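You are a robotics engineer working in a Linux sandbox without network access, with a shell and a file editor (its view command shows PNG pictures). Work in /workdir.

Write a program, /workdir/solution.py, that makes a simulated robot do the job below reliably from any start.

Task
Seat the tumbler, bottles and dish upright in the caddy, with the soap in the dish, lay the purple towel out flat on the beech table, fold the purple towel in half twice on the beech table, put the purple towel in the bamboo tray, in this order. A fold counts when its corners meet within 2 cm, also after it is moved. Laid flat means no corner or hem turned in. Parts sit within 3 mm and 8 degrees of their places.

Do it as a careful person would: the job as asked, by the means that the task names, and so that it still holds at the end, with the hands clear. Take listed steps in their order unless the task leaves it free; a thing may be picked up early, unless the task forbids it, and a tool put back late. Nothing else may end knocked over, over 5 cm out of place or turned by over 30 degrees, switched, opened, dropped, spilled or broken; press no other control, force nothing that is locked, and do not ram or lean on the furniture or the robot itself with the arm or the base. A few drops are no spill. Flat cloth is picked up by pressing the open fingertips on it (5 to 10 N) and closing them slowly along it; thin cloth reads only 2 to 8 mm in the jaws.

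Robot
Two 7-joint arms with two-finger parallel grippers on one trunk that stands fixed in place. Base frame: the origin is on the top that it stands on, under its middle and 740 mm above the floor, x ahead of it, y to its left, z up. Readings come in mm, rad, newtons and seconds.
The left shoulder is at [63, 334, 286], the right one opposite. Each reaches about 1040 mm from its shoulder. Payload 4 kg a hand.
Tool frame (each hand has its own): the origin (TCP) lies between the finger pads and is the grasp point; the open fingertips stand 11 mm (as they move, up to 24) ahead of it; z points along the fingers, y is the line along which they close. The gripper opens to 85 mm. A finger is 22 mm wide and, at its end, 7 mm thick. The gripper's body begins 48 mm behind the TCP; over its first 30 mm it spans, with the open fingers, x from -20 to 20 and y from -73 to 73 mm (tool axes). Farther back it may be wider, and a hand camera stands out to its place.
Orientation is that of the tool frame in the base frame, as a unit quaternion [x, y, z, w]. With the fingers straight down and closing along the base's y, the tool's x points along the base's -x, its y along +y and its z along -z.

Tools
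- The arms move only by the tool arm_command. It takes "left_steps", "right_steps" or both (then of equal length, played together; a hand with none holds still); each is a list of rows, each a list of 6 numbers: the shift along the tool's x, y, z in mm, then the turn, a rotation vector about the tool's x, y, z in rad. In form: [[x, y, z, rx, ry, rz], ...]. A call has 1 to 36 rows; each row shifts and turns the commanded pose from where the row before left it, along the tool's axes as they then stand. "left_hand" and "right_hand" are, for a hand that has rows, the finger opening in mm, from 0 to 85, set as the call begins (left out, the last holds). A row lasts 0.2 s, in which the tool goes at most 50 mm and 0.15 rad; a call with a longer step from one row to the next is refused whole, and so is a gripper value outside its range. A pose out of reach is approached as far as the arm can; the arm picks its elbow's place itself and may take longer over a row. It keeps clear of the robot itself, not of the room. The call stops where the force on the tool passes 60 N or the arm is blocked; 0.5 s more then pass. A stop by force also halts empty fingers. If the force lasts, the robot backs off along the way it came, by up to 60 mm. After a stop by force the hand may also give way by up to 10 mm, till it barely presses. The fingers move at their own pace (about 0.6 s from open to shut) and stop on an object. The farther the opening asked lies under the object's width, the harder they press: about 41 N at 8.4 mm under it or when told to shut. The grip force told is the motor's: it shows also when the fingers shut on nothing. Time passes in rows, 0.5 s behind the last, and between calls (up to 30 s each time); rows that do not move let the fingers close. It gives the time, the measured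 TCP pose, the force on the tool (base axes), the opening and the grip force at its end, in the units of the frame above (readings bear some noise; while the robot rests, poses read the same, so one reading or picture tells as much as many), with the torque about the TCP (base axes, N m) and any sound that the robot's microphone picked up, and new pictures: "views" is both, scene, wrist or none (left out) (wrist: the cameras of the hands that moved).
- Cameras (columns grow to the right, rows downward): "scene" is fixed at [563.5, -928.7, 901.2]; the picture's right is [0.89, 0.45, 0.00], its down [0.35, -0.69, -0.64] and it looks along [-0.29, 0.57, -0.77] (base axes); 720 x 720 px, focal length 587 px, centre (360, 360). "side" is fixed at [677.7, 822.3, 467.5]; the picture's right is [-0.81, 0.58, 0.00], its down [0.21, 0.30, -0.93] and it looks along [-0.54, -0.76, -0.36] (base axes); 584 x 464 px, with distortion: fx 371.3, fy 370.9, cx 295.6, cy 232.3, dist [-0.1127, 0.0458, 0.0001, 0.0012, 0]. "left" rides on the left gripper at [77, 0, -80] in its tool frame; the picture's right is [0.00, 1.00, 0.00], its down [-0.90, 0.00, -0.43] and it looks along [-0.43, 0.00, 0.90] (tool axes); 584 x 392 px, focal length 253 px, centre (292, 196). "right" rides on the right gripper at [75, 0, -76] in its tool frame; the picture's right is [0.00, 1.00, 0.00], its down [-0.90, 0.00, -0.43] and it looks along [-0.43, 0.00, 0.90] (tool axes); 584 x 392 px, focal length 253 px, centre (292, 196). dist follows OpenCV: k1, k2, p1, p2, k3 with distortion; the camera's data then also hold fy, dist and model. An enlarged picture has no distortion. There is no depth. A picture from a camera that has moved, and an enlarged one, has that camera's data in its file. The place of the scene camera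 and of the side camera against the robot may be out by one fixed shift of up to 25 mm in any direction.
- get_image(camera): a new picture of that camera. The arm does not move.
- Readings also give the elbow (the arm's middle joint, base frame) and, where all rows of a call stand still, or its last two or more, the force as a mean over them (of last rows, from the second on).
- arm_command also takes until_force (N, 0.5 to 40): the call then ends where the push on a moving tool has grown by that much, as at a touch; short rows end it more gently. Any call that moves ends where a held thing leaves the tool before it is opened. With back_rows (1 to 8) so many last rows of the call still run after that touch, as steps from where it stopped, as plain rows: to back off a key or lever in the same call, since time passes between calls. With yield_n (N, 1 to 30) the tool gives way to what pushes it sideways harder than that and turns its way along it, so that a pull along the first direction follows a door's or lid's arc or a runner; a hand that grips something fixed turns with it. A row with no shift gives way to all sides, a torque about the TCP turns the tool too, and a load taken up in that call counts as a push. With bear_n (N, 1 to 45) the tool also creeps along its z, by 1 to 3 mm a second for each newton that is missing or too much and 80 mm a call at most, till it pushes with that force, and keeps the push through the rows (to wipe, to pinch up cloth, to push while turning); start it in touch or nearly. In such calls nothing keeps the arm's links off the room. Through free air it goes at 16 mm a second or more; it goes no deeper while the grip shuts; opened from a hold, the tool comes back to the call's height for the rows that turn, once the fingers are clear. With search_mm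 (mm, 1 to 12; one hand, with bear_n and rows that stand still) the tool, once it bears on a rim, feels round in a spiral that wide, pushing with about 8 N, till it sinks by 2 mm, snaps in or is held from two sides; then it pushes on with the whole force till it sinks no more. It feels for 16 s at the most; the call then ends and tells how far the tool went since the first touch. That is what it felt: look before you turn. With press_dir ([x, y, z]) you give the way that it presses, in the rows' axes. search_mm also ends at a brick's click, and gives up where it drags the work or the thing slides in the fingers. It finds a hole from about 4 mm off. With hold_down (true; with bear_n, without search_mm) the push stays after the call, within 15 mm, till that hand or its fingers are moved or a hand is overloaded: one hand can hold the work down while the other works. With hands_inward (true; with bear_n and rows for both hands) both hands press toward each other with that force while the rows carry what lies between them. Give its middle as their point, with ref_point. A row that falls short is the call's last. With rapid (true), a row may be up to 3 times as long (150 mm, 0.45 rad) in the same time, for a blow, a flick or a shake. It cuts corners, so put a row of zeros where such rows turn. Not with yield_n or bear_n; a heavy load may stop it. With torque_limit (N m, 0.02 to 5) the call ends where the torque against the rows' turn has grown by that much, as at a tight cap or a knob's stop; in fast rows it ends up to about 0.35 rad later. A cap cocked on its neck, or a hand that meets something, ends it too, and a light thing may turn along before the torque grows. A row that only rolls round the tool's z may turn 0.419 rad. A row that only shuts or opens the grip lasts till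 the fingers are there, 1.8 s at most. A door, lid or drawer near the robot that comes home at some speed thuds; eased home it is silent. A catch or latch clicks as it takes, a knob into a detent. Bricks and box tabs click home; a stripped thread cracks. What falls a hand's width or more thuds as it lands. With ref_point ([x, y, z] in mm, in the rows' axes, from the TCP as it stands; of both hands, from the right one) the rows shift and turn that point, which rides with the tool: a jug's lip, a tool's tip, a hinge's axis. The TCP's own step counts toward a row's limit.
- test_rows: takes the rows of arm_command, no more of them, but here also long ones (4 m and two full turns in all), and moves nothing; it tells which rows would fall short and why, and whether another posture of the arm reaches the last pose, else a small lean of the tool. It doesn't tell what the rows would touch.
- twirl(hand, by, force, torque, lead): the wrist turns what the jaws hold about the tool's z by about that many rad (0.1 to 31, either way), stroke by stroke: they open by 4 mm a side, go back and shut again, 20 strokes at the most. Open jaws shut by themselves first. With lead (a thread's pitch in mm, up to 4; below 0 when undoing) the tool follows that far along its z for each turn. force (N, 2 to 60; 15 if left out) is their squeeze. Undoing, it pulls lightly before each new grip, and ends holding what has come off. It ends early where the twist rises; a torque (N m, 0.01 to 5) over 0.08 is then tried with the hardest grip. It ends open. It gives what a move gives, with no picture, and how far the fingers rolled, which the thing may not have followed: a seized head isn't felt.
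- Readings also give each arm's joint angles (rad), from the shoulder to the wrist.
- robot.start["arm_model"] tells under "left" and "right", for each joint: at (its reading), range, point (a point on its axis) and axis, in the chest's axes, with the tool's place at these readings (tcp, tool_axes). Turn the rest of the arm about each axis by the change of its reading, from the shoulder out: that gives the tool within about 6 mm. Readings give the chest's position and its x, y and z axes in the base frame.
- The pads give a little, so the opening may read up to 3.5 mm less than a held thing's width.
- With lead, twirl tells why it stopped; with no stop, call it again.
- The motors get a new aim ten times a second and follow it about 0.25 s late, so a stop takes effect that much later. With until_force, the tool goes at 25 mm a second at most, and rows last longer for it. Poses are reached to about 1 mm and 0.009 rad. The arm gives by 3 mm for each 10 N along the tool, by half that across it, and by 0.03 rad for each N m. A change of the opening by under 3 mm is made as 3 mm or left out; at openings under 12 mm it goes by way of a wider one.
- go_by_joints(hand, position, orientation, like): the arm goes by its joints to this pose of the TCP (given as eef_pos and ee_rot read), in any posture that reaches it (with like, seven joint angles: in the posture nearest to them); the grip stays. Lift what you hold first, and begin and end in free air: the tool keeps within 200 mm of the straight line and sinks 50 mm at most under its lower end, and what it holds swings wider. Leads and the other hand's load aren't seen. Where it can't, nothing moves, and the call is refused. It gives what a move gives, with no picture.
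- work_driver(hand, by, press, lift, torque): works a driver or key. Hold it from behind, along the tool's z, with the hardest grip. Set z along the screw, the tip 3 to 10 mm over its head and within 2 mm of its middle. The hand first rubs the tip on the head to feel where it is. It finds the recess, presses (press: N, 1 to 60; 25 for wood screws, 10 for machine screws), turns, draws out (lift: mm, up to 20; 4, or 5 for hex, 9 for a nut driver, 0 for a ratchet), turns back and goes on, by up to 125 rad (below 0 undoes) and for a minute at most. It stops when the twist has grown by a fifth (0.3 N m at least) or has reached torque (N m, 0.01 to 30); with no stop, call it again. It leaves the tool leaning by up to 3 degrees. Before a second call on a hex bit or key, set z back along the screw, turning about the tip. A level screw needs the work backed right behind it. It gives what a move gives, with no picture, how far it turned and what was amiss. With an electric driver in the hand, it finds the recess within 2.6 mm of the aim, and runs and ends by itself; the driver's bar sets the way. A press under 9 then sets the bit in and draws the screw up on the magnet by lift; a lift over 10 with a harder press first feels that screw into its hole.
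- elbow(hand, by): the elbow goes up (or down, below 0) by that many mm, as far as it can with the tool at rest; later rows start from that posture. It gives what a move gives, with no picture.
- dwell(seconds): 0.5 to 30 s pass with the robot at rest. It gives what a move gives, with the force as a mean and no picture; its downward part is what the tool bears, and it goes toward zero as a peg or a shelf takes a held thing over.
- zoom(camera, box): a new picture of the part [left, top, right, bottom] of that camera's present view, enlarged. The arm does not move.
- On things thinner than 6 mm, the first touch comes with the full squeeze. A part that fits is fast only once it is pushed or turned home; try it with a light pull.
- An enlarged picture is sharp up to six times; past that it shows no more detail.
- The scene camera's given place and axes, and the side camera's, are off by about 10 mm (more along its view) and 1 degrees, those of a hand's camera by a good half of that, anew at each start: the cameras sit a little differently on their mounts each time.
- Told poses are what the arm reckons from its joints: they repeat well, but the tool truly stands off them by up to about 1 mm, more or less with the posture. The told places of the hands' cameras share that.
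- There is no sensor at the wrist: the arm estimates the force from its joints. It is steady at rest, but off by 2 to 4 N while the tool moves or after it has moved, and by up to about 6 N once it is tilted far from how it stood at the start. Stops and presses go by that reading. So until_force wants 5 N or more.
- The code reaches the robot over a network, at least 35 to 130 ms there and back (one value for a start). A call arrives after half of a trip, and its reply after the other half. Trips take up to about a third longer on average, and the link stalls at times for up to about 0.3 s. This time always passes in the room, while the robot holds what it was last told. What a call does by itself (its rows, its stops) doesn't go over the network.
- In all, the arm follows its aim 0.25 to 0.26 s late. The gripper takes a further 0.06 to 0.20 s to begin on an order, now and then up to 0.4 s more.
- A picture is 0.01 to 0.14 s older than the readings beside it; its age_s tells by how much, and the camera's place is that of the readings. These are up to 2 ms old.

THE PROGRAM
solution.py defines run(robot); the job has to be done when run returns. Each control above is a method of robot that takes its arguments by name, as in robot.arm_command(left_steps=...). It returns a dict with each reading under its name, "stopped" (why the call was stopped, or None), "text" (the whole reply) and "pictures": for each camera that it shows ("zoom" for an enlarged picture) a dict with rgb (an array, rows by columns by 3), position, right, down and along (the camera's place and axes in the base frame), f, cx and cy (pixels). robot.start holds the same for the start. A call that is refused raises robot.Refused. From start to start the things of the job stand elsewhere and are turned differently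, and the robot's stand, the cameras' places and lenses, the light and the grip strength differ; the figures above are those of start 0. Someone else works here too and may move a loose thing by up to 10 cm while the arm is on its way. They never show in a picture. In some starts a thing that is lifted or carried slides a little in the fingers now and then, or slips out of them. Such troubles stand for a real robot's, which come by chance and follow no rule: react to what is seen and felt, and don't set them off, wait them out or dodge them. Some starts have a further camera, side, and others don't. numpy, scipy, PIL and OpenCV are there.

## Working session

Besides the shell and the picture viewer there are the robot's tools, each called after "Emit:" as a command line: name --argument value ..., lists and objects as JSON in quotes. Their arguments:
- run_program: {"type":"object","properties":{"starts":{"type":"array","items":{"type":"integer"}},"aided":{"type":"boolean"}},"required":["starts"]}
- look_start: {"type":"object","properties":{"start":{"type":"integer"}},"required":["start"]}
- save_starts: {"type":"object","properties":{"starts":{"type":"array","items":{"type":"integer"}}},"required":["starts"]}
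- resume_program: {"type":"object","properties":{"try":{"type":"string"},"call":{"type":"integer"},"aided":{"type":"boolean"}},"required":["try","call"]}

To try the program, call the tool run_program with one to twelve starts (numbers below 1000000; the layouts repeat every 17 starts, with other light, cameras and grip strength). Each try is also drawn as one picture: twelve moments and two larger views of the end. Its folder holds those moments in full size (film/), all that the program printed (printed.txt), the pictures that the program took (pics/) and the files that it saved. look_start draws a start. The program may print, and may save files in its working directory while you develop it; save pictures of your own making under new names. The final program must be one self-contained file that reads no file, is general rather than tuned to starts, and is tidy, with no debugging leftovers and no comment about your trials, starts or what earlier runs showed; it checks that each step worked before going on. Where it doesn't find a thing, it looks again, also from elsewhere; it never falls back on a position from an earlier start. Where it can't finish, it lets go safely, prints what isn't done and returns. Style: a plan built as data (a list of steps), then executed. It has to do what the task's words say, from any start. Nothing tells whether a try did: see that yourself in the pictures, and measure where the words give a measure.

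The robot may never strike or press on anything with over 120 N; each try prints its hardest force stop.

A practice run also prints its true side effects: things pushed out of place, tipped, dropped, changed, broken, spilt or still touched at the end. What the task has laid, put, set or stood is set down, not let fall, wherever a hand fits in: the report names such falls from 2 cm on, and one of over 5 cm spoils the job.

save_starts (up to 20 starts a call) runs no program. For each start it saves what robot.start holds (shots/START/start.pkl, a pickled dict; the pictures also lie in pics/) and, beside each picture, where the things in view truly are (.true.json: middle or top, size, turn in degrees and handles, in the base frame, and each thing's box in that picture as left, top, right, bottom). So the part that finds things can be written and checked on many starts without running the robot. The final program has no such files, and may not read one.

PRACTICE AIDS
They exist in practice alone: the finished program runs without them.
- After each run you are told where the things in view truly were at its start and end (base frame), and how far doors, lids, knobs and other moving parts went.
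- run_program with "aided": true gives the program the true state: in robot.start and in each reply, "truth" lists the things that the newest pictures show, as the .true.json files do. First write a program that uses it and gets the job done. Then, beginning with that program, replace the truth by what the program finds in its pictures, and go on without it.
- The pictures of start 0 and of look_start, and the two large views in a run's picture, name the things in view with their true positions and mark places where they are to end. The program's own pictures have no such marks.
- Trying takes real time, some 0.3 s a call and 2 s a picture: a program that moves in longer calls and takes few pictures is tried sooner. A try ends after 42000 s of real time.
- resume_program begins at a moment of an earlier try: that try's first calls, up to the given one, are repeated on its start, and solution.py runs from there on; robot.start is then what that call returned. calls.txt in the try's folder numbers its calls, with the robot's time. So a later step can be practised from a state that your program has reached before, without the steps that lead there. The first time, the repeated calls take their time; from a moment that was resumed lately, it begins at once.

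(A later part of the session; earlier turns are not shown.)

View /tmp/v.png

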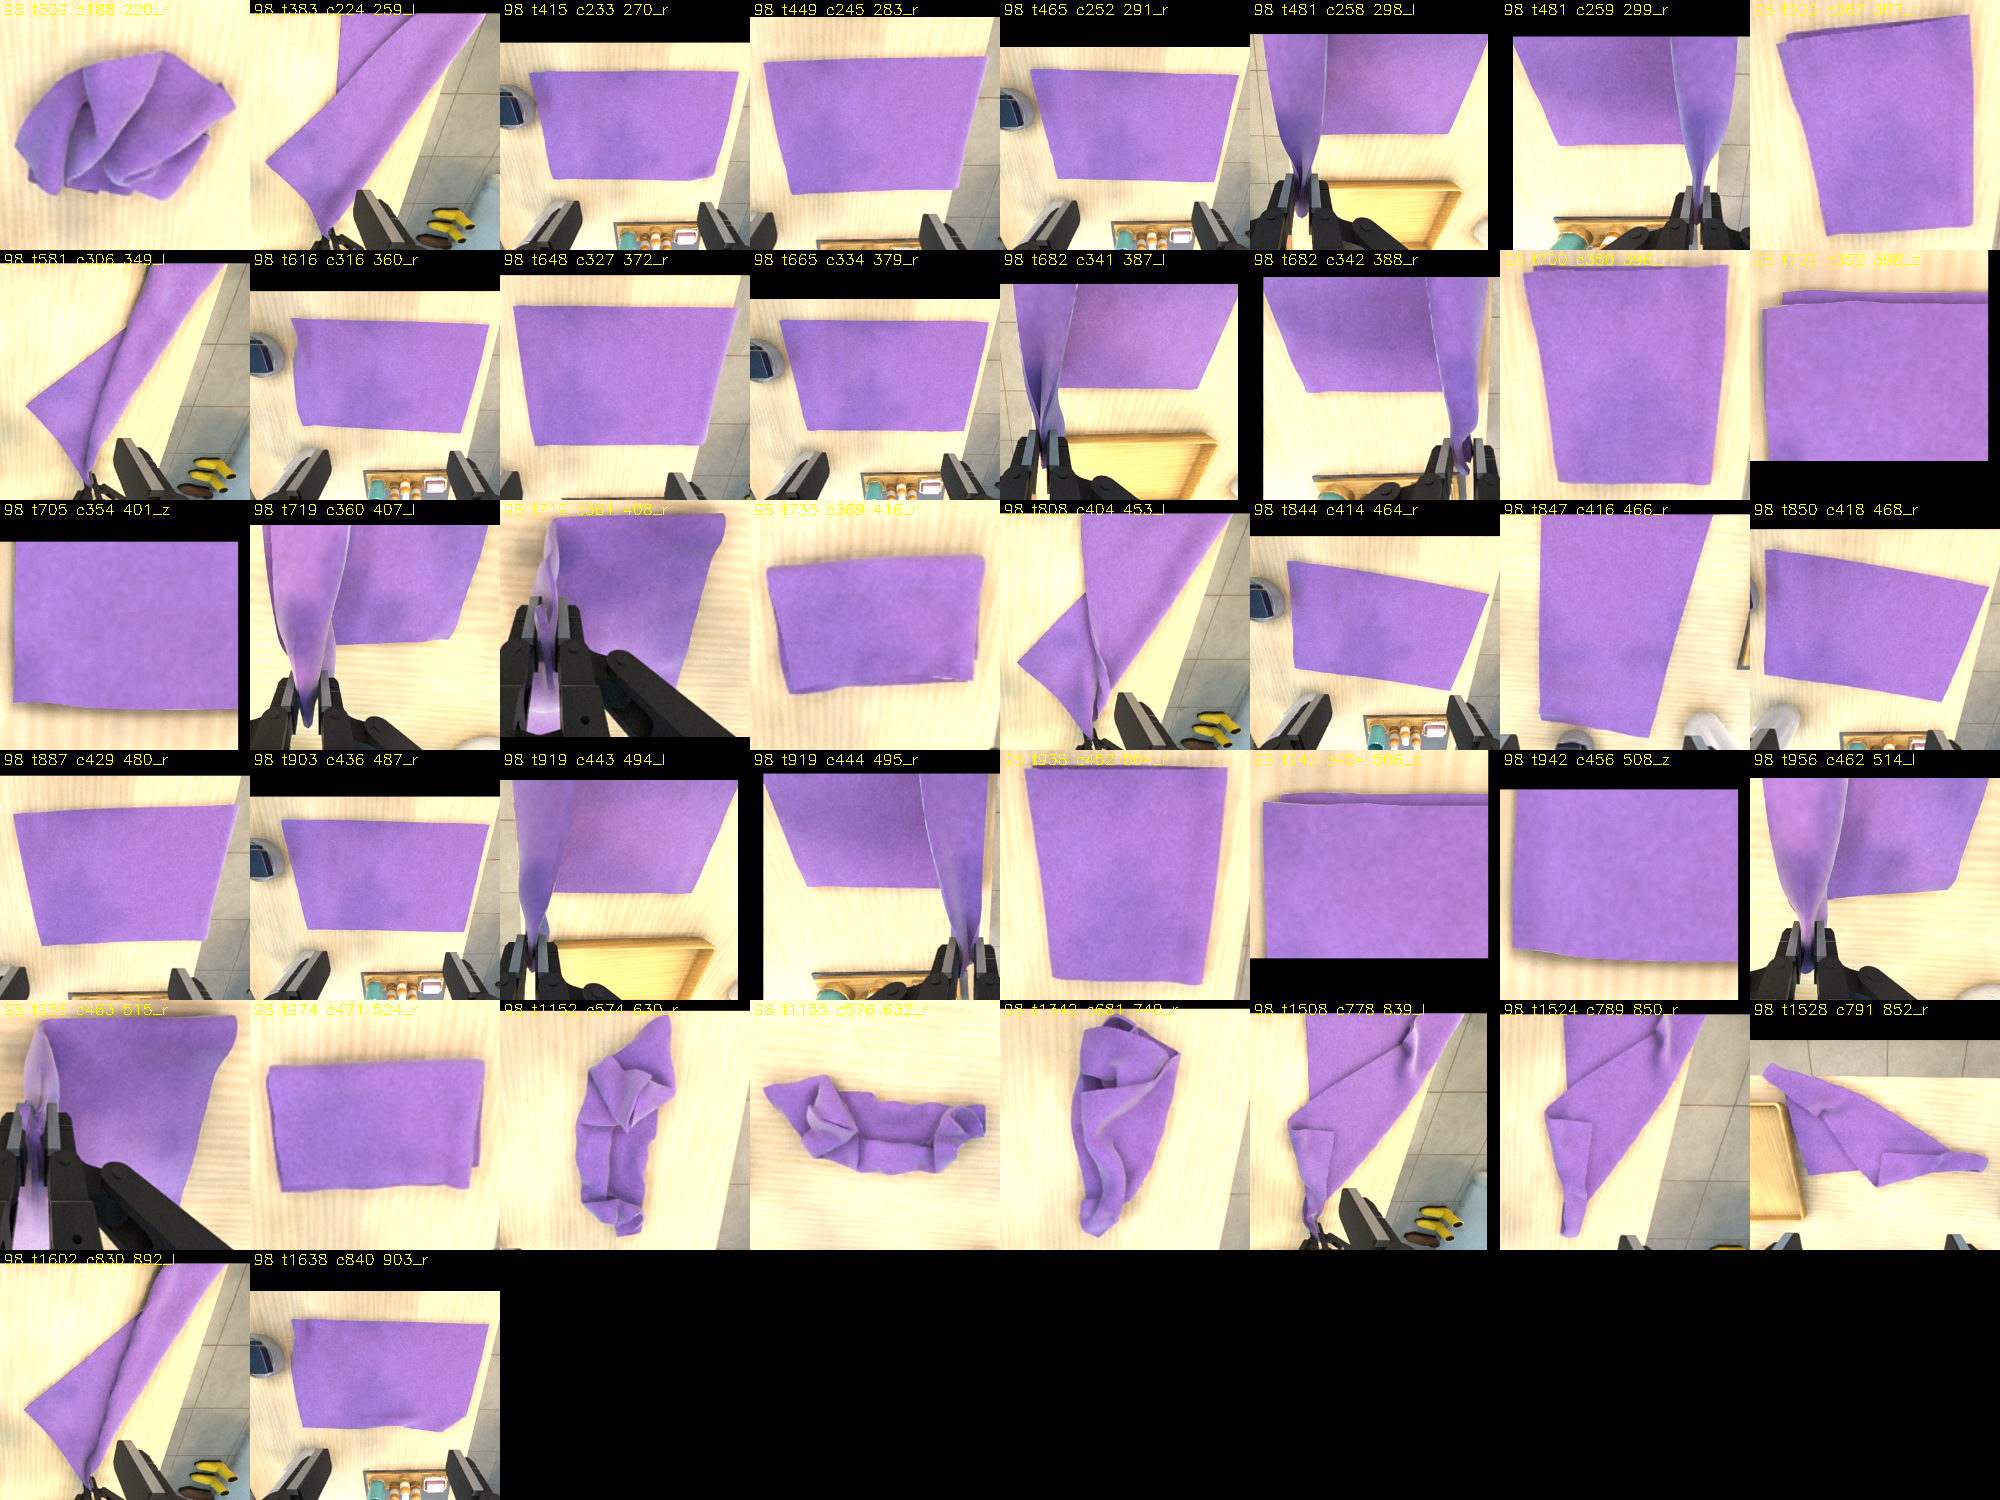

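View /tmp/v2.png

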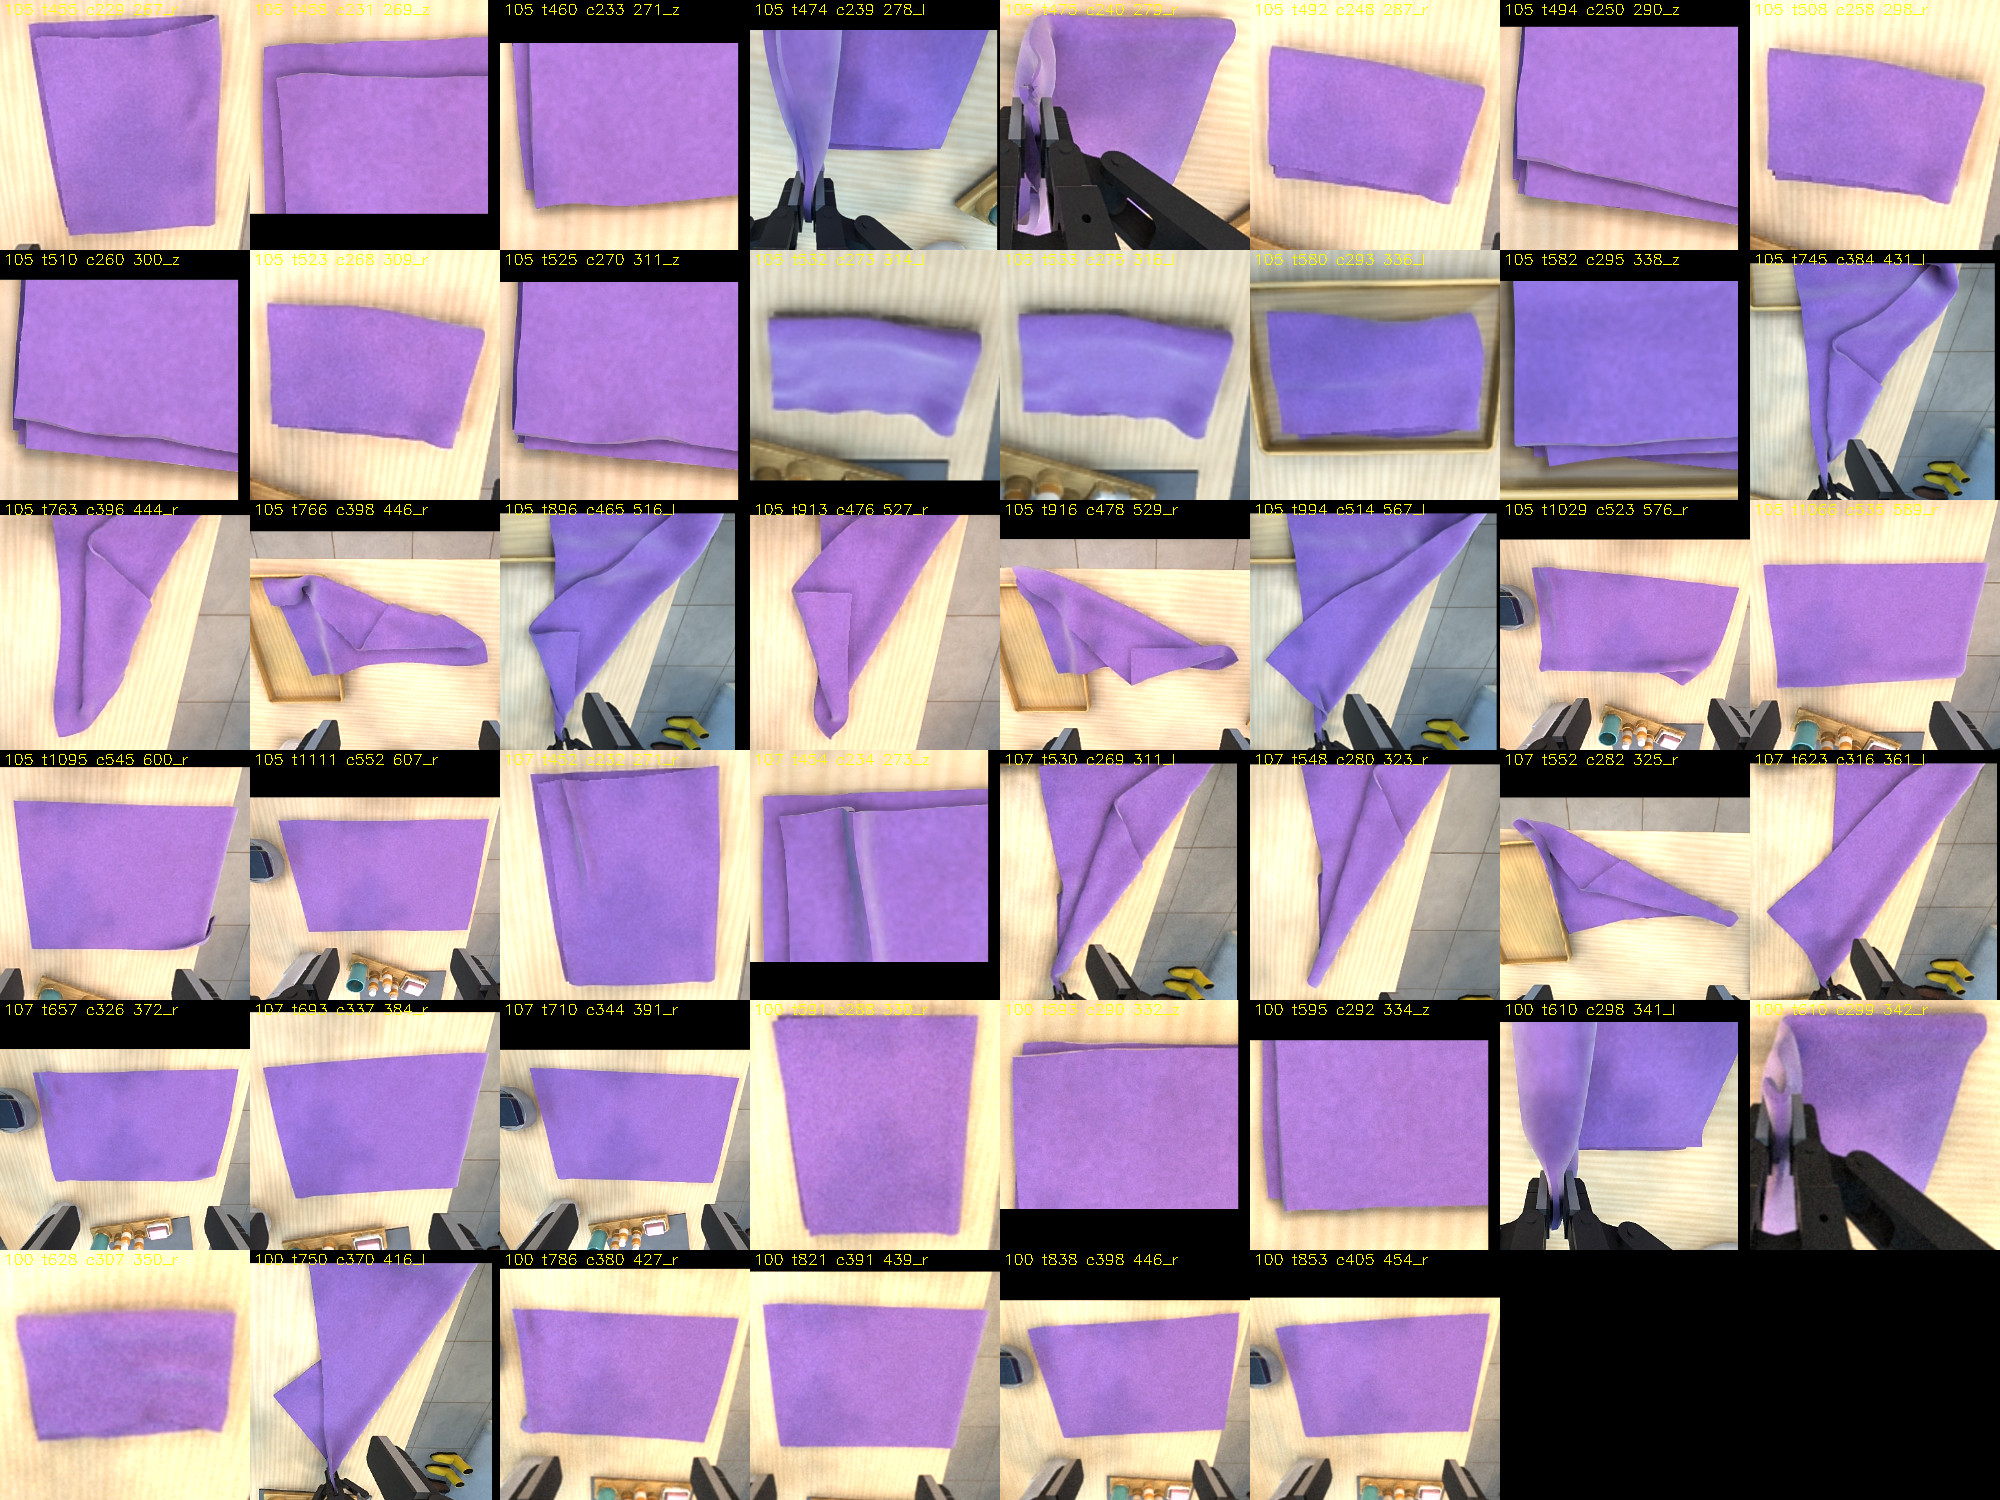

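```bash
cd /workdir; wc -l dev/p*.py solution.py
```

```text
   469 dev/p1_core.py
   505 dev/p2_caddy.py
   258 dev/p2a_see.py
   835 dev/p3_towel.py
    67 dev/p4_plan.py
    12 dev/pi.py
    18 dev/pi2.py
    15 dev/plan.py
  2106 solution.py
  4285 total
```

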